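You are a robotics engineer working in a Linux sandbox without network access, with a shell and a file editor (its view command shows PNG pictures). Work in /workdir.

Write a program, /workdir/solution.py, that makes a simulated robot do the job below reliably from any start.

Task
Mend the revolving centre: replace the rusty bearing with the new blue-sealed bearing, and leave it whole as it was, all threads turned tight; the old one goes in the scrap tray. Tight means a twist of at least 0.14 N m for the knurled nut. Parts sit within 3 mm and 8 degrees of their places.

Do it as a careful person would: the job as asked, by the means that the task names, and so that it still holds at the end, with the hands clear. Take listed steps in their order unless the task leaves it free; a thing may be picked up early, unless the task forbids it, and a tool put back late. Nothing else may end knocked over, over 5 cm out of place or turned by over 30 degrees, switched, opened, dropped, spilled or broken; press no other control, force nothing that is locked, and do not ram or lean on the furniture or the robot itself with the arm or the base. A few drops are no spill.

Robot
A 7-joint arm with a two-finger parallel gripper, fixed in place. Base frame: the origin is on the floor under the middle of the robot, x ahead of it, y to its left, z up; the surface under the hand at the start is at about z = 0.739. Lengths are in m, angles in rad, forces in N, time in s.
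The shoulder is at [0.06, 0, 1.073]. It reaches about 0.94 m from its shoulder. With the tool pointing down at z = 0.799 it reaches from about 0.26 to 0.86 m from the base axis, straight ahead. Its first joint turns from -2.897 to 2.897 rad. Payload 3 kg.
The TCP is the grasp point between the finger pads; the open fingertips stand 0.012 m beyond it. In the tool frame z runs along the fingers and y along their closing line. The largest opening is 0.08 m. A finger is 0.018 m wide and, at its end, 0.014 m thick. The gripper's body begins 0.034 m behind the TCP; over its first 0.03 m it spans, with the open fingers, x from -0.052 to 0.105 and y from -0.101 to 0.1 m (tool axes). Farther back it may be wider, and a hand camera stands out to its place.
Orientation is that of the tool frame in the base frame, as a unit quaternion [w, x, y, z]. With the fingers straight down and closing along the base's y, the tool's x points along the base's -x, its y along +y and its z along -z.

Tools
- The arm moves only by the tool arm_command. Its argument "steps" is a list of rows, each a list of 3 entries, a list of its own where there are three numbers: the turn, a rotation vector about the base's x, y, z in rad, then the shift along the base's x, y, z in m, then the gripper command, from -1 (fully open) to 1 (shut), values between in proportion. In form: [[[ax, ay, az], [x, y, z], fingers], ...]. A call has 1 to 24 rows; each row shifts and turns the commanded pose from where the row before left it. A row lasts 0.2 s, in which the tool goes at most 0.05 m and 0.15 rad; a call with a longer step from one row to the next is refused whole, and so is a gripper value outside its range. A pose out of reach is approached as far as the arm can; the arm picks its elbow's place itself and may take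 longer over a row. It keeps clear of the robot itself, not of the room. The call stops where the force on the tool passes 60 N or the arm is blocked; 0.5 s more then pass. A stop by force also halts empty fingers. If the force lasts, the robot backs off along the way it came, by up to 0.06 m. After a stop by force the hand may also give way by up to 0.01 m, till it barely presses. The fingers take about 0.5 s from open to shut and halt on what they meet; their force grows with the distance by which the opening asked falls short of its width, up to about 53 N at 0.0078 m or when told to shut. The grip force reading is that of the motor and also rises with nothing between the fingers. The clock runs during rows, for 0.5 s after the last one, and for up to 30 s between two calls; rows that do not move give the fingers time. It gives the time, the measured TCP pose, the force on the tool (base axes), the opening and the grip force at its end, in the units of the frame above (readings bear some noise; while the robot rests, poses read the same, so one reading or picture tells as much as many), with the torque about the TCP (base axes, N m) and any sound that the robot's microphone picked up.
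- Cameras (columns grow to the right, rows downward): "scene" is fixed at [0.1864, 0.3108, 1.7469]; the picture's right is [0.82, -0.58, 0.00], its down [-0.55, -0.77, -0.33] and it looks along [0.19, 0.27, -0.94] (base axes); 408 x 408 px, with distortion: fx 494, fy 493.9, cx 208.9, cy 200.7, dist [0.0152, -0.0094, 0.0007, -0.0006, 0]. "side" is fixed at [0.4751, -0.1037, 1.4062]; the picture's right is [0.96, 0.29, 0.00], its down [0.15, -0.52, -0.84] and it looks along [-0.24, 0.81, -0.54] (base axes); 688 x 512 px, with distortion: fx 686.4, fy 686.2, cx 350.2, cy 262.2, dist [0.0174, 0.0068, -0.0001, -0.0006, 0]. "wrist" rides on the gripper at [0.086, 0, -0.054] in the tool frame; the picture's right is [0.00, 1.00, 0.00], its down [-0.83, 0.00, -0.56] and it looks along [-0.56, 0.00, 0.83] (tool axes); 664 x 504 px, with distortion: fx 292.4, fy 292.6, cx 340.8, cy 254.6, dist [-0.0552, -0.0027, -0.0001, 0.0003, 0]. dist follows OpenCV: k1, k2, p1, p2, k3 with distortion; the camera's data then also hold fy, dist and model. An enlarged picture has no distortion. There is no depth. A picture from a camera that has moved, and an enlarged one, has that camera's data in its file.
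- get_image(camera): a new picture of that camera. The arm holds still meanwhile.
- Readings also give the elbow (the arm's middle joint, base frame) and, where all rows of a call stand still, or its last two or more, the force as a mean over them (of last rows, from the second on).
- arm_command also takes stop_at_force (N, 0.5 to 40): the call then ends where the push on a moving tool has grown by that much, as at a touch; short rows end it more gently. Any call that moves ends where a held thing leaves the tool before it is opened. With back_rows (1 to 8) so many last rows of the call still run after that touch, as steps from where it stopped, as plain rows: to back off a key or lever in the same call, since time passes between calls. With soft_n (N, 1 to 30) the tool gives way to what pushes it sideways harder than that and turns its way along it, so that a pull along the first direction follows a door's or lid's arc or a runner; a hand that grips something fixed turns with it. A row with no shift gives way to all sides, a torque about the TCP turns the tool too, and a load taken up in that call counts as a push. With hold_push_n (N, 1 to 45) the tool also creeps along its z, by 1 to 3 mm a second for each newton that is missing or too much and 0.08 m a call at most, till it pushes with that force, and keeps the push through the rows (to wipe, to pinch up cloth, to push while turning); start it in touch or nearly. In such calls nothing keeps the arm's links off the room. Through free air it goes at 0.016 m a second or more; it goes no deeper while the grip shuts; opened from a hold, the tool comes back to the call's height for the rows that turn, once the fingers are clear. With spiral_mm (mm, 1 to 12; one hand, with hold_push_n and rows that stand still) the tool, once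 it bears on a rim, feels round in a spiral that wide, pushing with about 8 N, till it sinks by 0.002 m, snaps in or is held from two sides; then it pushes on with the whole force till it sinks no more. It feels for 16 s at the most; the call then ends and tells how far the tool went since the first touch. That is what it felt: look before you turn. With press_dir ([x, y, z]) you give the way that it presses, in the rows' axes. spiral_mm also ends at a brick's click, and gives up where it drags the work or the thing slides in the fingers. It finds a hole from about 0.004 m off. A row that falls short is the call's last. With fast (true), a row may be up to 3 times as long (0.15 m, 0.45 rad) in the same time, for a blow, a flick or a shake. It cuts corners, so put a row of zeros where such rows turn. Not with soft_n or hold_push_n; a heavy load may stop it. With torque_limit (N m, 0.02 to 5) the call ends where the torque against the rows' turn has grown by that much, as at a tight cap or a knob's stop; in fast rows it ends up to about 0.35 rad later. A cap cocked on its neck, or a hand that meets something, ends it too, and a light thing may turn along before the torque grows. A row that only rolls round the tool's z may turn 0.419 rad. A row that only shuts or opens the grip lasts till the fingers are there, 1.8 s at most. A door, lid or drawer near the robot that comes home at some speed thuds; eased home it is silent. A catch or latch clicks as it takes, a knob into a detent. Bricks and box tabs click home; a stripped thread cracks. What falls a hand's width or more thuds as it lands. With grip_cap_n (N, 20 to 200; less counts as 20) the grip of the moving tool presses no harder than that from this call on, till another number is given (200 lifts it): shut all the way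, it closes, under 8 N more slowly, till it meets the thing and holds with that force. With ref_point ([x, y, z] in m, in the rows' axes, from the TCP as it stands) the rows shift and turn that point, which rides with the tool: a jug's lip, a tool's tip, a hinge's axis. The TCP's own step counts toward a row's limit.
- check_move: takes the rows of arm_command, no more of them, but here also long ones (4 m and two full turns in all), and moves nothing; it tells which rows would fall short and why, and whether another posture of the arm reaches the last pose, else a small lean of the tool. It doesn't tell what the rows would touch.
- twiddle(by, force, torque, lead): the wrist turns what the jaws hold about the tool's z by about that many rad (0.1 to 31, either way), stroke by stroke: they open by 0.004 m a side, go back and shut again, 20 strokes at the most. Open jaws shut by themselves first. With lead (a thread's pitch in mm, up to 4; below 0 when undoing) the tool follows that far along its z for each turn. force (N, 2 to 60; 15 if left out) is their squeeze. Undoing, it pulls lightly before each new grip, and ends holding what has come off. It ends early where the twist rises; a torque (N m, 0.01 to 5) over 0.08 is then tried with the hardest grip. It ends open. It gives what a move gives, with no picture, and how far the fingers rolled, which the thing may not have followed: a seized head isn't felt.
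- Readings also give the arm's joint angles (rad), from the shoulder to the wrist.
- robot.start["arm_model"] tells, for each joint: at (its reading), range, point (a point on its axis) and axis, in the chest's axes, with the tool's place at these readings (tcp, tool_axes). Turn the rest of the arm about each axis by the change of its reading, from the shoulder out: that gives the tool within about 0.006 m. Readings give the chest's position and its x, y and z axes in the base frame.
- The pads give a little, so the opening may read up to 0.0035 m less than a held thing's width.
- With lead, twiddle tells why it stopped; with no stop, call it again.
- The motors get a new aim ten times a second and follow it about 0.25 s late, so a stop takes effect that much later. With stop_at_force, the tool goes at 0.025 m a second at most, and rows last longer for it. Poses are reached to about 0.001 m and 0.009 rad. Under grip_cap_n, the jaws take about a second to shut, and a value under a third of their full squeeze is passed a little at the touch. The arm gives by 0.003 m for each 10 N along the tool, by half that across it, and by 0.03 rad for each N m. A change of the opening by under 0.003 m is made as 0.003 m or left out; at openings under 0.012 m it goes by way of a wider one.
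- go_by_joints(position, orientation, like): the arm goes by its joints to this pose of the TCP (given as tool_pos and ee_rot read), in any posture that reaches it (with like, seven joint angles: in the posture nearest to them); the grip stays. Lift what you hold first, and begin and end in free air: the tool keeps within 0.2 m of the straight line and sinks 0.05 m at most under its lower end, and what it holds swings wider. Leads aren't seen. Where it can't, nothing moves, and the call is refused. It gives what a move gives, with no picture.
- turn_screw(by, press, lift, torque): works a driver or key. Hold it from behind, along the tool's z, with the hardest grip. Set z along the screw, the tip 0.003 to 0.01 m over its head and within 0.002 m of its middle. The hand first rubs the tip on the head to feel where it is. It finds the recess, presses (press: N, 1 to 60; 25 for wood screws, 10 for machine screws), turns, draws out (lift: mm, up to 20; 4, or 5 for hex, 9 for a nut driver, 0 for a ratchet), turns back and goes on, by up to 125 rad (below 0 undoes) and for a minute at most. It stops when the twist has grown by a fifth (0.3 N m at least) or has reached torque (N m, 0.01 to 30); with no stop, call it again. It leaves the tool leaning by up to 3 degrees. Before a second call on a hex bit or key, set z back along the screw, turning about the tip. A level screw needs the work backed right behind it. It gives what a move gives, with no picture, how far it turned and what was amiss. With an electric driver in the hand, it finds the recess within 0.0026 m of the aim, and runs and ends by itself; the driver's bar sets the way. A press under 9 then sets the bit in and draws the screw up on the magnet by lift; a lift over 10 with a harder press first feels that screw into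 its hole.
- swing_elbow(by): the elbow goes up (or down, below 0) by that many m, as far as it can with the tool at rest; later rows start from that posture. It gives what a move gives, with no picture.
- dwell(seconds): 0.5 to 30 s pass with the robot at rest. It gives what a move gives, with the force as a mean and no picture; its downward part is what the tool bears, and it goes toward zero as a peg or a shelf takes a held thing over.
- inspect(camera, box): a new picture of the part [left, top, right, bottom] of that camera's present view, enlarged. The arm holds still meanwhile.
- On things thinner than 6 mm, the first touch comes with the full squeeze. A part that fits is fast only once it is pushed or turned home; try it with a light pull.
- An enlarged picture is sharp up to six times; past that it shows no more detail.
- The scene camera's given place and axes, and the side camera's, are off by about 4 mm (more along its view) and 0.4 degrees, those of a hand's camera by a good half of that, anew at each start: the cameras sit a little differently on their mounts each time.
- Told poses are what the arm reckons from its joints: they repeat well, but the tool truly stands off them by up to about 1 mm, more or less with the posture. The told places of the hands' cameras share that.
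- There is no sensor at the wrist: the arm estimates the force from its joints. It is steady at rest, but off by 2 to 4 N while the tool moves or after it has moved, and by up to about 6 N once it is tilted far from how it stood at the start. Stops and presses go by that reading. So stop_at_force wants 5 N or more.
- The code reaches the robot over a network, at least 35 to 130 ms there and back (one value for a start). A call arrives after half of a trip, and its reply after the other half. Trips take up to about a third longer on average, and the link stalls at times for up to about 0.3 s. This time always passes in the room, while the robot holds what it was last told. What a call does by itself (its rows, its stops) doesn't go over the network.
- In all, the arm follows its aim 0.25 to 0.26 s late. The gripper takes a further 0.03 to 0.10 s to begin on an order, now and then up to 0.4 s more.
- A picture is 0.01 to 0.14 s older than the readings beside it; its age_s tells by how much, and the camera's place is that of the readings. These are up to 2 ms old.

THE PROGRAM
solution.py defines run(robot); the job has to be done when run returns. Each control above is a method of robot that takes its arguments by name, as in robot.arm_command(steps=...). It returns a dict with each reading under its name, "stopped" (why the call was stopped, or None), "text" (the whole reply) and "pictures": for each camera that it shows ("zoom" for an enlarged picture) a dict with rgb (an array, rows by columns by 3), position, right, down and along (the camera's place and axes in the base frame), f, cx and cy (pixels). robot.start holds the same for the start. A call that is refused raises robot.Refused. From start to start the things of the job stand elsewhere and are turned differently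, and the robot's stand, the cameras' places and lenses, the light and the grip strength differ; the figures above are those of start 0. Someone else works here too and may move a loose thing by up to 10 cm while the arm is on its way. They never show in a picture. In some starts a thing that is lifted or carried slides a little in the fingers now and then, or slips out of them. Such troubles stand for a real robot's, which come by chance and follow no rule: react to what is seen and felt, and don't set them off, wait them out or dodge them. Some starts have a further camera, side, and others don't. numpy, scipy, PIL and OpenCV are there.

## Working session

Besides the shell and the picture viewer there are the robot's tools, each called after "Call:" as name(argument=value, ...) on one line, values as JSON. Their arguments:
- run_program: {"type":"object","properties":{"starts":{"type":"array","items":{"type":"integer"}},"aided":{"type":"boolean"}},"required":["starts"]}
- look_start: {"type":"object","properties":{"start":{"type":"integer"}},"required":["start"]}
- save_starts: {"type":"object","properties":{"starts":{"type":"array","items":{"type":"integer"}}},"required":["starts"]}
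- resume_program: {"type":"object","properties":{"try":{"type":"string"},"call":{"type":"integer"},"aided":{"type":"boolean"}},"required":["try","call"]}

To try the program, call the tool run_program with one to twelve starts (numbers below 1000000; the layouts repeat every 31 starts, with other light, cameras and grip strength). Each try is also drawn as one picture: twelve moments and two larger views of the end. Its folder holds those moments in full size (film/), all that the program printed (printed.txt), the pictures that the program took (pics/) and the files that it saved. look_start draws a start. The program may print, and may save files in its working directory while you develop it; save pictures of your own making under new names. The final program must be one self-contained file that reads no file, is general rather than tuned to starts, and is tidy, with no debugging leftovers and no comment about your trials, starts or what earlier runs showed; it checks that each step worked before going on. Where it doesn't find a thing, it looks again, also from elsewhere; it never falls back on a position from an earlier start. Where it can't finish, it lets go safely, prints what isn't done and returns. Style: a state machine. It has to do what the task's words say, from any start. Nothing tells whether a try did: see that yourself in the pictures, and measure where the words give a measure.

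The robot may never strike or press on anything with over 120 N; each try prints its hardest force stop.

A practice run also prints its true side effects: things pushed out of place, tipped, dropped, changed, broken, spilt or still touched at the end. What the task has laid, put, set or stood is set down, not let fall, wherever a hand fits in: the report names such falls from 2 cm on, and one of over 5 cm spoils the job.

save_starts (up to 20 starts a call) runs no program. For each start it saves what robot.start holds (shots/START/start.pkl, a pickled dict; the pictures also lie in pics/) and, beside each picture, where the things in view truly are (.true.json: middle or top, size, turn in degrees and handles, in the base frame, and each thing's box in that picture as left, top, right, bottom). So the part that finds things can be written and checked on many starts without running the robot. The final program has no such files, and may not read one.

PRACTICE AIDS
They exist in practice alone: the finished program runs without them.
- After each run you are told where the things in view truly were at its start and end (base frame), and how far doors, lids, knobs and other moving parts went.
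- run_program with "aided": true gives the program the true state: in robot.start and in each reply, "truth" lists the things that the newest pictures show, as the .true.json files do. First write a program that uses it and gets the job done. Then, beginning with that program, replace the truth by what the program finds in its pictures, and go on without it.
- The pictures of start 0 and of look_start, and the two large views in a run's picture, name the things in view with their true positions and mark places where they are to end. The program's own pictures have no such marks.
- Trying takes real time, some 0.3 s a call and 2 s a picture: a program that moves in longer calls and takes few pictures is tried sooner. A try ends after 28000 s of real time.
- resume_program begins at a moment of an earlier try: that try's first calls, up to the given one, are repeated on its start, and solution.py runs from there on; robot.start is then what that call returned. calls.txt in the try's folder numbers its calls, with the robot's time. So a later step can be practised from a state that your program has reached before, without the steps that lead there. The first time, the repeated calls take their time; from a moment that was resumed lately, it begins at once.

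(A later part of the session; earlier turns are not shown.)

```bash
cd /workdir && cat dev/build.sh && wc -l src/*.py && cat src/00_head.py src/50_job.py
```

```text
#!/bin/sh
# usage: build.sh final | dbg [verbose 0/1] [extra file]
cd /workdir; cat src/*.py > solution.py
if [ "$1" != final ]; then
  printf '\n\nimport builtins as _b\n_LOG=open("log.txt","w")\ndef print(*a):\n    _b.print(*a,file=_LOG,flush=True)\n    if str(a[0]).split(" ")[0] in ("The","Stopping:","EXC") and "slipped" not in str(a[0]) and "twists" not in str(a[0]): _b.print(*a)\n' >> solution.py
  sed "s/= VERBOSE/= ${2:-1}/" dev/dbg.py >> solution.py; [ -n "$3" ] && cat "$3" >> solution.py
fi
python3 -m py_compile solution.py && wc -l solution.py
  115 src/00_head.py
  154 src/10_shapes.py
  216 src/20_vision.py
  156 src/30_arm.py
  250 src/40_bench.py
  591 src/50_job.py
 1482 total
"""Mend the revolving centre: change its rusty bearing for the blue-sealed one.

A state machine takes the head, nut, red bearing and spacer off the spindle and parks them, lays the
rusty bearing in the scrap tray, and builds the centre up again round the new bearing. Every part is
measured by fitting its shape to the edges in the hand camera's pictures: before it is gripped, in
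the hand, and after it is let go. Lengths are in metres; shapes are described in millimetres.
"""
from collections import namedtuple
from copy import copy
from enum import Enum, auto
from itertools import chain, product

import cv2
import numpy as np
from scipy.linalg import eigvalsh
from scipy.optimize import minimize
from scipy.spatial import cKDTree
from scipy.spatial.transform import Rotation

MM = 1e-3
UP = np.array([0.0, 0.0, 1.0])
FLAT = np.array([1.0, 1.0, 0.0])


class Dropped(Exception):
    """The held part has left the fingers."""


class Blocked(Exception):
    """The arm has met something, or can't reach where it was sent."""


class Failure(Exception):
    """The job can't go on."""


# ---------------------------------------------------------------------------------------- geometry

def length(v):
    return np.linalg.norm(v, axis=-1)


def unit(v):
    return v / (length(v)[..., None] + 1e-12)


def wrap(angle, middle=0.0):
    return (angle - middle + np.pi) % (2 * np.pi) - np.pi + middle


def turn(vector):
    return Rotation.from_rotvec(vector).as_matrix()


def turn_vector(matrix):
    return Rotation.from_matrix(matrix).as_rotvec()


def heading(angle):
    return np.stack([np.cos(angle), np.sin(angle), 0 * angle], -1)


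def circle(count):
    return heading(np.linspace(0, 2 * np.pi, count, endpoint=False))


def swing(a, b):
    """The shortest turn that takes direction a to direction b."""
    axis = np.cross(a, b)
    return turn(unit(axis) * np.arctan2(length(axis), a @ b))


def grid(x, y, z, step=1.5 * MM):
    """Points that fill a box of these half sizes round the origin."""
    counts = [int(half / step + 1e-6) for half in (x, y, z)]
    return np.array(list(product(*(range(-n, n + 1) for n in counts)))) * step


class Pose:
    """A rigid placement: position p and axes R (columns)."""

    def __init__(self, p, R=None):
        self.p = np.array(p, float)
        self.R = np.eye(3) if R is None else R

    def __call__(self, points):
        return points @ self.R.T + self.p

    def __matmul__(self, other):
        return Pose(self(other.p), self.R @ other.R)

    def inverse(self):
        return Pose(-self.p @ self.R, self.R.T)

    def local(self, points):
        return (points - self.p) @ self.R

    def shifted(self, by):
        return Pose(self.p + by, self.R)

    def raised_to(self, z):
        return self.shifted(max(0.0, z - self.p[2]) * UP)

    def turned(self, matrix, about):
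        return Pose(about + matrix @ (self.p - about), matrix @ self.R)

    @property
    def axis(self):
        return self.R[:, 2]

    @property
    def tilt(self):
        """Angle between the z axis and the vertical line."""
        return np.arccos(min(1.0, abs(self.R[2, 2])))


# --------------------------------------------------------------------------------------------- job

class Goal(Enum):
    PARKED = "take off the"
    SCRAPPED = "lay in the scrap tray the"
    FITTED = "fit the"


class State(Enum):
    SURVEY = auto()
    LOCATE = auto()
    SEARCH = auto()
    GRIP = auto()
    DRAG = auto()
    UNSCREW = auto()
    PULL_OFF = auto()
    SET_DOWN = auto()
    OFFER_UP = auto()
    PRESS_HOME = auto()
    RUN_DOWN = auto()
    TIGHTEN = auto()
    LET_GO = auto()
    SLIPPED = auto()
    WITHDRAW = auto()
    GIVE_UP = auto()
    DONE = auto()


STEPS = ([(part, Goal.PARKED) for part in (HEAD, NUT, RED, SPACER)] + [(RUSTY, Goal.SCRAPPED)]
         + [(part, Goal.FITTED) for part in (BLUE, SPACER, RED, NUT, HEAD)] + [(RUSTY, Goal.SCRAPPED)])
TRIES_PER_STEP = 20
ROUGH_TABLE = 0.739
# The camera to use; the hand's reach, its angle from the direction of the work, and its roll.
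LOOKOUTS = [("wrist", 0.55, -0.1, 0.0), ("wrist", 0.55, 0.3, -0.3), ("scene", 0.38, -0.9, 0.0),
            ("wrist", 0.42, 0.0, 0.0), ("wrist", 0.7, -0.25, 1.3), ("wrist", 0.7, 0.25, -1.3)]
NUT_PITCH = 1 * MM
NUT_TWIST = 0.14    # N m
SEATED = 1.6 * MM


def leaning_poses(part, middle, most):
    """Poses of a part round its middle, with its axis up to so many degrees from the vertical."""
    tilts, count = ((15, 30, 50, 70, 90, 113), 72) if part is HEAD else ((15, 30, 50, 70, 90), 30)
    cones = [np.cos(tilt) * UP + np.sin(tilt) * circle(int(np.sin(tilt) * count) + 2)
             for tilt in np.radians(tilts) if tilt <= np.radians(most)]
    return [Pose(middle, swing(UP, axis)) @ Pose(-part.shape.middle) for axis in np.vstack([UP, *cones])]


def right_way_up(part, pose, up=UP):
    """Rings are alike on both faces: count the lower one as the foot."""
    if part is not HEAD and pose.axis @ up < 0:
        return pose @ Pose(part.shape.height * UP, turn([np.pi, 0, 0]))
    return pose


class Job:
    """The state machine. Each state is a method that does its work and returns the next state."""

    def __init__(self, robot):
        self.robot = robot
        self.arm = Arm(robot)
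        self.eyes = Eyes(robot, self.arm)
        self.bench = Bench()
        self.steps = list(STEPS)
        self.past = []          # the states so far, the present one last
        self.tries = 0
        self.hold = None        # pose of the held part in the tool frame
        self.ruled_out = []     # places that a search gave for the part in work and a closer look has disproved
        self.unloaded = self.arm.force  # the force reading when nothing pushed on the hand
        self.touched = set()    # the parts that the fingers have closed on
        self.laid_down = set()  # the parts that were set down, not let fall
        self.nut_tight = False

    @property
    def part(self):
        return self.steps[0][0]

    @property
    def goal(self):
        return self.steps[0][1]

    def run(self):
        state = State.SURVEY
        while state is not State.DONE:
            self.past.append(state)
            try:
                state = getattr(self, state.name.lower())()
            except Dropped:
                state = State.SLIPPED
            except Blocked:
                state = State.DONE if state is State.GIVE_UP else State.SEARCH
            except (Failure, self.robot.Refused) as trouble:
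                print(f"Stopping: {trouble}")
                state = State.DONE if state is State.GIVE_UP else State.GIVE_UP
        for part, goal in dict.fromkeys(self.steps):
            print(f"Not done: {goal.value} {part.name}.")

    def count_try(self):
        self.tries += 1
        if self.tries > TRIES_PER_STEP:
            raise Failure(f"too many tries with the {self.part.name}")

    # ---- states

    def survey(self):
        """Find the fixture with the head on it, the tray, the leaflet and the new bearing."""
        bench = self.bench
        self.arm.set_jaws(0.05)
        if not any(self.eyes.calibrate() for camera in self.lookouts() if camera == "wrist"):
            raise Failure("the hand camera doesn't see the finger pads")
        self.arm.set_jaws(WIDE_OPEN)
        for camera in self.lookouts():
            view = self.eyes.look(camera=camera)
            bench.fixture = bench.fixture or self.find_fixture(view, camera)
            if bench.fixture is None:
                continue
            for part in (HEAD, NUT, RED, SPACER, RUSTY):
                bench.places[part] = Pose(bench.fixture.p + part.seat * UP)
            bench.tray = bench.tray or self.find_tray(view)
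            bench.leaflet = bench.leaflet or self.find_leaflet(view)
            bench.map_table(view)
            if BLUE not in bench.places:
                self.choose(BLUE, self.fits_lying(BLUE, bench.strays(BLUE), camera))
            if bench.tray and bench.leaflet and BLUE in bench.places and len(bench.bare_table) >= 2:
                break
        if bench.tray is None:
            raise Failure("the revolving centre or the scrap tray isn't to be seen")
        return State.LOCATE

    def locate(self):
        """Measure where the part in work is, and decide what it needs."""
        part, bench = self.part, self.bench
        self.count_try()
        before = bench.places.get(part)
        pose = self.measure(part)
        if pose is None:
            return State.SEARCH
        height = pose.p[2] - bench.table
        if self.goal is Goal.PARKED:
            done = abs(height) < 3 * MM and pose.tilt < 0.1 and length(pose.p - bench.fixture.p) > 0.12
        elif self.goal is Goal.SCRAPPED:
            done = part in self.laid_down and self.check_tray() and bench.in_tray(part, pose)
        else:
            done = bench.on_seat(part, pose) and height < part.seat + SEATED
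            if part is NUT and bench.on_seat(part, pose) and not (done and self.nut_tight):
                if height < part.seat + SEATED:
                    return State.TIGHTEN
                if self.past[-3] is not State.RUN_DOWN or before.p[2] - pose.p[2] > 0.5 * MM:
                    return State.RUN_DOWN
        if not done:
            return State.GRIP
        self.steps.pop(0)
        self.tries = 0
        return State.LOCATE if self.steps else State.WITHDRAW

    def search(self):
        """Look over the table, from one place after another, for the part in work and whatever has moved."""
        part, bench = self.part, self.bench
        self.count_try()
        unchecked = [other for other, pose in bench.places.items() if not bench.on_spindle(other, pose)]
        for camera in self.lookouts():
            view = self.eyes.look(camera=camera)
            if camera == "wrist":
                bench.tray = self.find_tray(view) or bench.tray
                bench.leaflet = self.find_leaflet(view) or bench.leaflet
            bench.map_table(view)
            for other in list(unchecked):
                spots = chain([bench.places[other](other.shape.middle)], bench.strays(other))
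                if self.choose(other, self.fits_lying(other, spots, camera)):
                    unchecked.remove(other)
            if self.hold:
                return State.SET_DOWN
            lying = self.fits_lying(part, chain(bench.strays(part), bench.nooks()), camera)
            if part in bench.places or self.choose(part, chain(self.fits_along_spindle(part, camera), lying)):
                return State.LOCATE
        if not self.ruled_out:
            raise Failure(f"the {part.name} isn't to be found")
        self.ruled_out = []
        return State.SEARCH

    def grip(self):
        part, arm, bench = self.part, self.arm, self.bench
        pose, grasp = bench.places[part], bench.plan_grasp(part)
        if grasp is None:
            return State.DRAG
        self.travel(grasp.pose.shifted(0.022 * UP), grasp.opening)
        arm.settle()
        if arm.feel(grasp.pose, 5 * MM) and length(arm.pose.p - grasp.pose.p) > 2.5 * MM:
            self.let_go()
            return State.SEARCH
        self.touched.add(part)
        self.laid_down.discard(part)
        self.unloaded = arm.force
        if not arm.shut(grasp.width):
            return State.LET_GO
        self.hold = arm.pose.inverse() @ right_way_up(part, bench.places.pop(part), -arm.pose.axis)
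        seen = self.measure_hold()
        if bench.on_spindle(part, pose):
            if not seen:
                return State.LET_GO
            if not bench.on_seat(part, pose):
                return State.PULL_OFF
            return State.UNSCREW if part is NUT else State.PRESS_HOME if self.goal is Goal.FITTED else State.PULL_OFF
        return State.OFFER_UP if self.goal is Goal.FITTED and self.held_square() else State.SET_DOWN

    def drag(self):
        """Draw a part that the fingers can't get round out into the open with one fingertip."""
        part, arm, bench = self.part, self.arm, self.bench
        for opening in (WIDE_OPEN, 0.024):
            plan = bench.plan_drag(part, opening)
            if plan:
                break
        else:
            if self.goal is Goal.SCRAPPED and bench.in_tray(part, bench.places[part]):
                print(f"The {part.name} stays in the scrap tray as it fell.")
                self.laid_down.add(part)
                return State.LOCATE
            raise Failure(f"the hand can't get at the {part.name}")
        hook, shift = plan
        self.travel(hook.shifted(0.012 * UP), opening)
        arm.settle()
        arm.feel(hook.shifted(-4.5 * MM * UP), 2 * MM)
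        start = arm.pose
        arm.feel(arm.aim.shifted(shift), 5 * MM, 15)
        bench.places[part] = bench.places[part].shifted((arm.pose.p - start.p) * FLAT)
        arm.move(arm.pose.shifted(0.04 * UP))
        return State.LOCATE

    def unscrew(self):
        """Undo the nut stroke by stroke, till it follows a light pull."""
        arm = self.arm
        for _ in range(16):
            rise = (ROLL_RANGE[1] - roll_of(arm.aim)) / (2 * np.pi) * NUT_PITCH
            arm.roll_to(ROLL_RANGE[1])
            start, before = arm.aim, arm.pose.p[2]
            if self.held_height() > NUT.free - 2.5 * MM:
                arm.move(start.shifted(3.5 * MM * UP))
                if arm.pose.p[2] - before > 2 * MM:
                    return State.PULL_OFF
            arm.jaws, arm.held_width = NUT.width + 0.012, None
            arm.move(start.shifted(rise * UP * (self.held_height() < NUT.free)))
            arm.roll_to(ROLL_RANGE[0])
            if not arm.shut(NUT.width):
                break
        return State.LET_GO

    def pull_off(self):
        part, arm = self.part, self.arm
        if part is not NUT and not self.work_along(part.free):
            return State.LET_GO
        if arm.feel(arm.aim.shifted((self.over_spindle() - self.held_height()) * UP), 5 * MM, 15):
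            return State.LET_GO
        return State.SET_DOWN

    def set_down(self):
        """Rest the held part in the tray if it belongs there, else on a free place of the table."""
        part, arm, bench = self.part, self.arm, self.bench
        for _ in range(3):
            hand = self.plan_set_down()
            self.travel(hand.shifted((0.04 if part is RUSTY else 0.012) * UP))
< truncated lines 393-423 >
...own(self):
        """Spin the nut down its thread with a light grip, to a little short of its seat."""
        arm, bench = self.arm, self.bench
        height = bench.places[NUT].p[2] - bench.table
        arm.set_jaws(NUT.width + 0.012)
        self.hold = Pose(NUT.grip * UP, turn([0, np.pi, 0]))
        while height > NUT.seat + 0.35 * NUT_PITCH:
            stroke = min(np.ptp(ROLL_RANGE), ((height - NUT.seat) / NUT_PITCH - 0.25) * 2 * np.pi)
            arm.roll_to(ROLL_RANGE[1])
            arm.move(hand_pose(bench.fixture.p + (height + NUT.grip) * UP, ROLL_RANGE[1]))
            if not arm.shut(NUT.width, 5 * MM):
                break
            arm.move(arm.aim.shifted(-MM * UP))
            arm.roll_to(ROLL_RANGE[1] - stroke)
            arm.set_jaws(NUT.width + 0.012)
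            height -= stroke / (2 * np.pi) * NUT_PITCH
        arm.roll_to(0.0)
        return State.LET_GO

    def tighten(self):
        """Turn the nut home. Then wind the wrist up against it, and measure the twist that letting go releases."""
        arm = self.arm
        arm.set_jaws(NUT.width + 0.008)
        arm.move(hand_pose(self.bench.fixture.p + (NUT.seat + NUT.grip) * UP, roll_of(arm.aim)))
        arm.settle()
        arm.twiddle(by=2 * np.pi, force=30, torque=2 * NUT_TWIST, lead=NUT_PITCH / MM)
        arm.roll_to(0.8)
        arm.roll_to(0.2)
        arm.shut(NUT.width)
        slack = arm.twist
        for _ in range(12):
            arm.roll_to(roll_of(arm.aim) - 0.015)
            if arm.twist - slack > 2 * NUT_TWIST:
                break
        wound = arm.twist
        arm.set_jaws(NUT.width + 0.012)
        self.nut_tight = min(wound - slack, wound - arm.twist) > 1.15 * NUT_TWIST
        return State.LET_GO

    def let_go(self):
        """Take the load off the hand, open it and draw it straight up."""
        arm = self.arm
        if self.hold:
            arm.move(arm.pose)
            self.bench.places[self.part] = arm.pose @ self.hold
        self.hold = None
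        arm.set_jaws(min(WIDE_OPEN, max(arm.opening, self.part.width) + 0.01))
        arm.move(arm.aim.shifted(0.025 * UP))
        return State.LOCATE

    def slipped(self):
        """The part has left the fingers: it is looked for under the hand first."""
        print(f"The {self.part.name} slipped out of the fingers.")
        if self.hold:
            self.bench.places[self.part] = self.bench.landing(self.part, self.arm.pose @ self.hold)
        self.hold = None
        return State.LET_GO

    def withdraw(self):
        next(self.lookouts())
        print("The revolving centre is mended.")
        return State.DONE

    def give_up(self):
        """Rest what the hand holds on whatever is under it, let go and draw back."""
        arm = self.arm
        arm.held_width = None
        if self.hold:
            arm.feel(arm.aim.shifted(-self.held_height() * UP))
            self.let_go()
        next(self.lookouts())
        return State.DONE

    # ---- moving

    def travel(self, goal, opening=None):
        """Take the hand, and what it holds, over the things on the table to a pose. It feels its way down."""
        arm, bench = self.arm, self.bench
        arm.jaws = opening or arm.jaws
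        *way, over, _ = bench.way(arm.aim, goal, opening or arm.opening, self.load())
        low = goal.raised_to(min(over.p[2], bench.table + OVER_PARTS))
        stopped = arm.move(*way, over, low) or low.p[2] > goal.p[2] and arm.feel(goal, 5 * MM, 12)
        if stopped == "out of reach":
            bench.too_far.append(goal)
        if stopped:
            raise Blocked

    def lookouts(self):
        """Stand the arm so that a camera has the table in view, and name it; in one way after another."""
        arm, bench = self.arm, self.bench
        scene = View(self.eyes.lenses["scene"])
        middle = azimuth(bench.fixture.p if bench.fixture else scene.on_level(scene.middle, ROUGH_TABLE))
        for camera, reach, aside, roll in LOOKOUTS:
            hand = hand_pose(SHOULDER + reach * heading(min(middle + aside, MAST[0])) - 0.015 * UP, roll)
            if bench.fixture and arm.pose.p[2] < hand.p[2] - 0.03:
                arm.move(*bench.way(arm.aim, hand, arm.opening, self.load()))
            arm.swing_to(hand)
            yield camera

    def load(self):
        return [self.hold(self.part.shape.hulls()[0])] if self.hold else []

    def held_height(self):
        return (self.arm.pose @ self.hold).p[2] - self.bench.table

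    def held_square(self):
        """Whether the part sits in the hand as it must to go onto the spindle."""
        return self.hold.tilt < 0.07 and abs(self.hold.p[0]) < 5 * MM and abs(self.hold.p[2] - self.part.grip) < 5 * MM

    def over_spindle(self):
        """Height at which the foot of the held part is clear of the spindle and what is on it."""
        return (NUT.seat + NUT.shape.height if self.part is HEAD else SPINDLE.height) + 7 * MM

    def lined_up(self, height):
        """The pose of the hand that has the held part upright on the spindle's axis, at this height."""
        hand = hand_pose(self.bench.fixture.p)
        hand = hand.turned(swing((hand @ self.hold).axis, UP), hand.p)
        return hand.shifted(self.bench.fixture.p + height * UP - (hand @ self.hold).p)

    def work_along(self, height):
        """Ease the held part up or down its seat. Twisting it to and fro keeps the force low."""
        arm = self.arm
        way = 1 if height > self.part.seat else -1
        marks = [self.held_height()]
        for _ in range(40):
            load = arm.force - self.unloaded
            against, left = -way * load[2], way * (height - marks[-1])
            if left < 0.7 * MM and (way > 0 or against > 9):
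                return True
            if left < -1.5 * MM or len(marks) > 5 and way * (marks[-1] - marks[-6]) < MM:
                break
            step = np.clip((16 - against) * 0.3 * MM, 0, 4 * MM)
            give = 0.08 * MM * (load - np.clip(load, -4, 4)) * FLAT
            twist = turn((-0.55 if roll_of(arm.aim) > 0.2 else 0.55) * UP)
            swerve = arm.pose.turned(twist, (arm.pose @ self.hold).p).p - arm.pose.p
            goal = Pose(arm.aim.p + swerve + give + way * step * UP, twist @ arm.aim.R)
            if arm.follow(between(arm.aim, goal, 0.01)):
                break
            marks.append(self.held_height())
        return False

    # ---- looking

    def find_fixture(self, view, camera):
        """The green thing that has the head standing on it."""
        green = view.coloured("green")
        spots = view.blobs(green, ROUGH_TABLE + 0.015, 0.07, 0.2)
        for spot in sorted(spots, key=lambda spot: length(spot - SHOULDER))[:3]:
            guesses = [Pose(spot - 0.015 * UP, turn(yaw * UP)) for yaw in np.arange(0, np.pi, 0.25)]
            covers = [hull + HEAD.seat * UP for hull in HEAD.shape.hulls()]
            rough = match_colour(view, green, FIXTURE.hulls()[:2], guesses, covers)
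            if rough.score < 0.55:
                continue
            head = Pose(rough.pose.p + HEAD.seat * UP)
            close = self.eyes.look(head(HEAD.shape.middle), 0.06, camera)
            fit = match(HEAD.shape, close, [head], grid(0.02, 0.02, 0.018), [0.01] * 3 + [0] * 3)
            if fit.score > 0.5:
                found = Pose(fit.pose.p - HEAD.seat * UP, rough.pose.R)
                return Pose(found.p, match_colour(view, green, FIXTURE.hulls()[:2], [found], covers).pose.R)
        return None

    def find_tray(self, view):
        red = view.coloured("red")
        spots = view.blobs(red, self.bench.table + 0.03, 0.1, 0.3)
        for _ in range(2):
            guesses = [Pose(spot * FLAT + self.bench.table * UP, turn(yaw * UP))
                       for spot, yaw in product(spots, np.arange(0, np.pi, 0.25))]
            fit = match_colour(view, red, [TRAY_HULL], guesses)
            spots = [fit.pose.p] if fit.pose else []
        return fit.pose if fit.score > 0.65 else None

    def find_leaflet(self, view):
        """The leaflet, which faces the robot more or less, is known by its green drawings."""
        green, middle = view.coloured("green"), LEAFLET_GREENS[0].mean(0)
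        guesses = [Pose(spot, turn((azimuth(spot) - yaw) * UP)) @ Pose(-middle) for yaw in np.arange(0.3, 2.8, 0.07)
                   for spot in view.blobs(green, self.bench.table + middle[2], 0.07, 0.2)
                   if 0.09 < length(spot - self.bench.fixture.p) < 0.38]
        fit = match_colour(view, green, LEAFLET_GREENS, guesses, [LEAFLET_DISC])
        return fit.pose if fit.score > 0.5 else None

    def check_tray(self):
        """Find the tray again from where the hand is."""
        tray = self.find_tray(self.eyes.look())
        self.bench.tray = tray or self.bench.tray
        return tray is not None

    def fits_lying(self, part, spots, camera):
        """Look closely at one spot after another for a part that may lie in any way."""
        shape = part.shape
        poses = leaning_poses(part, np.zeros(3), 180)
        levels = [self.bench.table - pose(shape.hulls()[0])[:, 2].min() for pose in poses]
        for spot in spots:
            if self.eyes.box(camera, spot, shape.size):
                view = self.eyes.look(spot, shape.size + 0.022, camera)
                guesses = [pose.shifted(view.on_level(view.project(spot), z)) for pose, z in zip(poses, levels)]
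                yield view, match(shape, view, guesses, grid(0.024, 0.024, 0), LOOSE)

    def fits_along_spindle(self, part, camera):
        """Look for a part anywhere along the spindle, square or askew."""
        half = (NUT.seat + NUT.shape.height - part.seat) / 2
        middle = self.bench.fixture.p + (part.seat + half) * UP + part.shape.middle
        view = self.eyes.look(middle, part.shape.size + half + 0.005, camera)
        guesses = leaning_poses(part, middle, 30)
        yield view, match(self.bench.shape_at(part, guesses[0]), view, guesses, grid(0.006, 0.006, half), LOOSE)

    def fits_near_by(self, part, pose, persist):
        """Go near to where a part should be and look at it from one side after another."""
        bench, middle = self.bench, pose(part.shape.middle)
        for hand in bench.viewpoints(part, pose):
            self.travel(hand, WIDE_OPEN)
            view = self.eyes.look(middle, part.shape.size + 0.012)
            if bench.on_spindle(part, pose):
                fit = self.match_on_spindle(part, view, Pose(bench.fixture.p * FLAT + pose.p[2] * UP))
            else:
                fit = match(part.shape, view, [pose, Pose(middle * FLAT + bench.table * UP)], NEAR_BY, LOOSE)
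            yield view, fit
            if fit.score < 0.25 and not persist:
                return

    def choose(self, part, fits, enough=SURE_FIT):
        """Note the best plausible fit as the part's place; one that is good enough ends the looking."""
        best = Fit(None, GOOD_FIT)
        for view, fit in fits:
            pose = right_way_up(part, fit.pose)
            if fit.score > best.score and self.plausible(part, pose, view):
                best = Fit(pose, fit.score)
            if best.score > enough:
                break
        if best.pose:
            self.bench.places[part] = best.pose
        return best.pose

    def plausible(self, part, pose, view):
        """Whether the place is possible, hasn't been disproved, and shows a blue seal only if it should."""
        shape = part.shape
        if part is self.part and any(length(spot - pose(shape.middle)) < 0.01 for spot in self.ruled_out):
            return False
        face = shape.height * (pose.local(view.camera.p)[2] > 0) * UP
        blue = view.lookup(view.coloured("blue"), pose(0.75 * shape.radius * circle(24) + face)).mean()
        return self.bench.possible(part, pose) and (blue > 0.2) == (part is BLUE)

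    def measure(self, part):
        """Measure a part's pose from near by. Forgets its place if it isn't there."""
        believed = self.bench.places.get(part)
        if believed is None:
            return None
        searched = self.past[-2] is State.SEARCH
        pose = self.choose(part, self.fits_near_by(part, believed, searched), SURE_FIT if searched else GOOD_FIT)
        if pose:
            self.ruled_out = []
        else:
            del self.bench.places[part]
            self.ruled_out += [believed(part.shape.middle)] if searched else []
        return pose

    def match_on_spindle(self, part, view, guess):
        """Fit a part near the spindle's axis. One that is still untouched also corrects the spindle's place."""
        bench, shape = self.bench, self.bench.shape_at(part, guess)
        tilt = 0.01 if part in self.touched else 0.0
        fit = match(shape, view, [guess], NEAR_BY, [0.01, 0.01, 0.01, tilt, tilt, 0])
        if part in self.touched and fit.score < SURE_FIT:
            askew = match(shape, view, leaning_poses(part, guess(shape.middle), 30), grid(0.006, 0.006, 0.009), LOOSE)
            if askew.score > fit.score + 0.12 and askew.pose.tilt > 0.05:
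                return askew
        if part is NUT:
            # Its knurled outline tells its distance poorly, but its thread centres it.
            centred = match(shape, view, [guess], grid(0, 0, 0.009, 0.5 * MM), [1e-4, 1e-4, 0.01, 0, 0, 0])
            return centred if centred.score > fit.score - 0.12 else fit
        if part not in self.touched and fit.score > GOOD_FIT:
            error = fit.pose.p - part.seat * UP - bench.fixture.p
            bench.fixture = bench.fixture.shifted(error if part is HEAD else 0.6 * error.clip(-2 * MM, 2 * MM))
        return fit

    def measure_hold(self):
        """Measure how the part sits between the fingers."""
        held = self.arm.pose @ self.hold
        shape = self.bench.shape_at(self.part, held)
        view = self.eyes.look(held(shape.middle), shape.size + 0.008)
        pitch = np.arctan2(self.hold.axis[0], self.hold.axis[2])
        square = Pose(self.hold.p * [1, 0, 1], turn([0, pitch, 0]))
        guesses = [view.tool @ square.turned(turn([0, by, 0]), 8 * MM * UP) for by in np.arange(-4, 5) * 0.07]
        fit = match(shape, view, guesses, grid(0.009, 0, 0.009, MM) @ view.tool.R.T, [0.01, 3e-4, 0.01, 0.003, 0.1, 0])
        if fit.score > GOOD_FIT:
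            self.hold = view.tool.inverse() @ fit.pose
        return fit.score > GOOD_FIT

    def plan_set_down(self):
        arm, bench = self.arm, self.bench
        if self.part is RUSTY:
            spots = bench.tray(np.array(sorted(grid(0.024, 0.012, 0, 0.012), key=length)) + TRAY_FLOOR * UP)
        else:
            spots = bench.parking_spots(self.part, arm.pose.p)[:30:3]
        hand = bench.plan_set_down(self.part, self.hold, arm.opening + 0.012, spots, roll_of(arm.aim))
        if hand is None:
            raise Failure(f"there is no room to set the {self.part.name} down")
        return hand


def run(robot):
    Job(robot).run()
```

```bash
cd /workdir && sed -n 215,275p src/50_job.py; cat src/30_arm.py
```

```text
            if self.goal is Goal.SCRAPPED and bench.in_tray(part, bench.places[part]):
                print(f"The {part.name} stays in the scrap tray as it fell.")
                self.laid_down.add(part)
                return State.LOCATE
            raise Failure(f"the hand can't get at the {part.name}")
        hook, shift = plan
        self.travel(hook.shifted(0.012 * UP), opening)
        arm.settle()
        arm.feel(hook.shifted(-4.5 * MM * UP), 2 * MM)
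        start = arm.pose
        arm.feel(arm.aim.shifted(shift), 5 * MM, 15)
        bench.places[part] = bench.places[part].shifted((arm.pose.p - start.p) * FLAT)
        arm.move(arm.pose.shifted(0.04 * UP))
        return State.LOCATE

    def unscrew(self):
        """Undo the nut stroke by stroke, till it follows a light pull."""
        arm = self.arm
        for _ in range(16):
            rise = (ROLL_RANGE[1] - roll_of(arm.aim)) / (2 * np.pi) * NUT_PITCH
            arm.roll_to(ROLL_RANGE[1])
            start, before = arm.aim, arm.pose.p[2]
            if self.held_height() > NUT.free - 2.5 * MM:
                arm.move(start.shifted(3.5 * MM * UP))
                if arm.pose.p[2] - before > 2 * MM:
                    return State.PULL_OFF
            arm.jaws, arm.held_width = NUT.width + 0.012, None
            arm.move(start.shifted(rise * UP * (self.held_height() < NUT.free)))
            arm.roll_to(ROLL_RANGE[0])
            if not arm.shut(NUT.width):
                break
        return State.LET_GO

    def pull_off(self):
        part, arm = self.part, self.arm
        if part is not NUT and not self.work_along(part.free):
            return State.LET_GO
        if arm.feel(arm.aim.shifted((self.over_spindle() - self.held_height()) * UP), 5 * MM, 15):
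            return State.LET_GO
        return State.SET_DOWN

    def set_down(self):
        """Rest the held part in the tray if it belongs there, else on a free place of the table."""
        part, arm, bench = self.part, self.arm, self.bench
        for _ in range(3):
            hand = self.plan_set_down()
            self.travel(hand.shifted((0.04 if part is RUSTY else 0.012) * UP))
            tray = bench.tray
            if part is not RUSTY or self.check_tray() and length(bench.tray.p - tray.p) < 0.012:
                break
        before = (arm.pose @ self.hold)(part.shape.hulls()[0])[:, 2].min()
        self.measure_hold()
        sunk = before - (arm.pose @ self.hold)(part.shape.hulls()[0])[:, 2].min()
        rest = hand.shifted((sunk - 1.5 * MM) * UP)
        for _ in range(2):
            arm.feel(rest)
            if arm.pose.p[2] - rest.p[2] < 6 * MM:
                self.laid_down.add(part)
                return State.LET_GO
        return State.SEARCH


# --------------------------------------------------------------------------------------------- arm

SHOULDER = np.array([0.06, 0.0, 1.073])
UPPER_ARM, FOREARM, WRIST_OFFSET, HAND_LENGTH = 0.3266, 0.3928, 0.088, 0.2069
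ROLL_RANGE = (-1.6, 3.0)    # usable yaw of the hand, counted from the direction of the arm
MAST = (1.85, 3.0)          # directions of the arm between which the robot's camera mast is in its way
WIDE_OPEN = 0.08


def azimuth(point):
    return np.arctan2(point[1] - SHOULDER[1], point[0] - SHOULDER[0])


def hand_pose(position, roll=0.0, lean=0.0):
    """Fingers down. With no roll the camera is on the robot's side; a positive lean lifts it."""
    return Pose(position, turn((azimuth(position) + roll) * UP) @ turn([0, np.pi + lean, 0]))


def roll_of(pose):
    closing = swing(pose.axis, -UP) @ pose.R[:, 1]
    return wrap(np.arctan2(-closing[0], closing[1]) - azimuth(pose.p), np.mean(ROLL_RANGE))


def within_reach(pose):
    """Whether the arm, elbow up, takes this pose without stretching out or straightening its wrist."""
    forearm = heading(azimuth(pose.p))
    for _ in range(4):
        across = unit(forearm - (forearm @ pose.axis) * pose.axis)
        span = pose.p - HAND_LENGTH * pose.axis - WRIST_OFFSET * across - SHOULDER
        bend = np.arccos(min(1.0, (span @ span + FOREARM ** 2 - UPPER_ARM ** 2) / (2 * length(span) * FOREARM)))
        forearm = turn(bend * unit(np.cross(UP, span))) @ unit(span)
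    roll = wrap(np.arctan2(-across @ pose.R[:, 1], -across @ pose.R[:, 0]), np.mean(ROLL_RANGE))
    return (0.28 < length(span) < 0.71 and -0.6 < forearm @ pose.axis < 0.93
            and ROLL_RANGE[0] - 0.2 < roll < ROLL_RANGE[1] + 0.3)


def between(start, goal, step, turn_step=0.14):
    """Poses on the way to a goal; the hand leans over evenly and rolls the way round that the wrist can."""
    lean, last_lean = (turn_vector(swing(-UP, pose.axis)) for pose in (start, goal))
    yaw = roll_of(goal) + azimuth(goal.p) - roll_of(start) - azimuth(start.p)
    count = int(max(length(goal.p - start.p) / step, (length(last_lean - lean) + abs(yaw)) / turn_step)) + 1
    return [Pose(start.p + s * (goal.p - start.p),
                 turn(lean + s * (last_lean - lean)) @ turn(s * yaw * UP) @ turn(-lean) @ start.R)
            for s in np.arange(1, count + 1) / count]


class Arm:
    """Moves the hand. pose is where it is; aim is where it would be if nothing pushed on it."""

    def __init__(self, robot):
        self.robot = robot
        self.read(robot.start)
        self.aim = self.pose
        self.jaws = WIDE_OPEN
        self.held_width = None

    def read(self, reply):
        w, x, y, z = reply["ee_rot"]
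        self.pose = Pose(reply["tool_pos"], Rotation.from_quat([x, y, z, w]).as_matrix())
        self.force = np.array(reply["force"], float)
        self.twist = reply["torque"][2]
        self.opening = reply["opening"]

    def follow(self, poses, **options):
        """Go through the poses, one a row. Returns why the arm stopped early, or None."""
        stopped = None
        while poses and not stopped:
            rows = []
            for pose in poses[:24]:
                rows.append([turn_vector(pose.R @ self.aim.R.T).round(6).tolist(),
                             (pose.p - self.aim.p).round(6).tolist(), 1 - 2 * float(self.jaws) / WIDE_OPEN])
                self.aim = pose
            reply = self.robot.arm_command(steps=rows, **options)
            self.read(reply)
            poses, stopped = poses[24:], reply["stopped"]
            if not stopped and "out of reach" in reply["text"] and length(self.pose.p - self.aim.p) > 3 * MM:
                stopped = "out of reach"
        if stopped:
            self.aim = self.pose
        self.check_hold(stopped)
        return stopped

    def check_hold(self, stopped):
        if self.held_width and (self.opening < self.held_width - 5 * MM or "left the tool" in (stopped or "")):
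            self.held_width = None
            raise Dropped

    def go_by_joints(self, goal):
        """In free air: go to a pose with the elbow up. Tells whether there was a way."""
        x, y, z, w = Rotation.from_matrix(goal.R).as_quat().tolist()
        like = [float(azimuth(goal.p)), 0.1, 0.0, 2.0, 0.0, 1.0, -float(roll_of(goal))]
        try:
            reply = self.robot.go_by_joints(position=goal.p.tolist(), orientation=[w, x, y, z], like=like)
        except self.robot.Refused:
            return False
        self.read(reply)
        self.aim = self.pose
        self.check_hold(reply["stopped"])
        return True

    def swing_to(self, goal):
        """Go to a pose high over the table. From behind the mast, the hand passes close to the shoulder."""
        if self.go_by_joints(goal):
            return
        if wrap(azimuth(self.pose.p), 1.0) > MAST[0]:
            for reach, angle in ((0.4, MAST[1]), (0.15, MAST[1]), (0.15, azimuth(goal.p))):
                self.go_by_joints(hand_pose(SHOULDER + reach * heading(angle) + 0.18 * UP))
        if not self.go_by_joints(goal):
            self.move(goal)
            self.go_by_joints(goal)

    def move(self, *goals):
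        poses = [self.aim]
        for goal in goals:
            if goal is goals[-1] or length(goal.p - poses[-1].p) > 1e-4 or not np.allclose(goal.R, poses[-1].R):
                poses += between(poses[-1], goal, 0.025 if self.held_width else 0.045)
        return self.follow(poses[1:] + poses[-1:])

    def feel(self, goal, step=3 * MM, force=8):
        """Go slowly toward a goal, but stop at a touch."""
        return self.follow(between(self.aim, goal, step), stop_at_force=force)

    def settle(self):
        """In free air: take out the last error of the pose."""
        goal = self.aim
        for _ in range(4):
            shift, spin = goal.p - self.pose.p, turn_vector(goal.R @ self.pose.R.T)
            if length(shift * [1, 1, 0.5]) < 0.5 * MM and length(spin) < 0.008 or length(shift) > 0.02:
                break
            self.follow([Pose(goal.p + 0.7 * shift, turn(0.7 * spin) @ goal.R)])
            self.aim = goal

    def roll_to(self, roll):
        """Spin the upright hand about its own axis."""
        by = roll - roll_of(self.aim)
        count = int(abs(by) / 0.4) + 1
        self.follow([self.aim.turned(turn(by * k / count * UP), self.aim.p) for k in range(1, count + 1)])

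    def set_jaws(self, opening):
        self.held_width = None
        if self.jaws != opening:
            self.jaws = opening
            self.follow([self.aim])

    def shut(self, width, squeeze=WIDE_OPEN):
        """Close on something of this width; tells whether it is there."""
        self.set_jaws(max(0.0, width - squeeze))
        if -4.5 * MM < self.opening - width < 2 * MM:
            self.held_width = self.opening
        return self.held_width is not None

    def twiddle(self, **options):
        self.read(self.robot.twiddle(**options))
        self.aim, self.jaws, self.held_width = self.pose, self.opening, None
```

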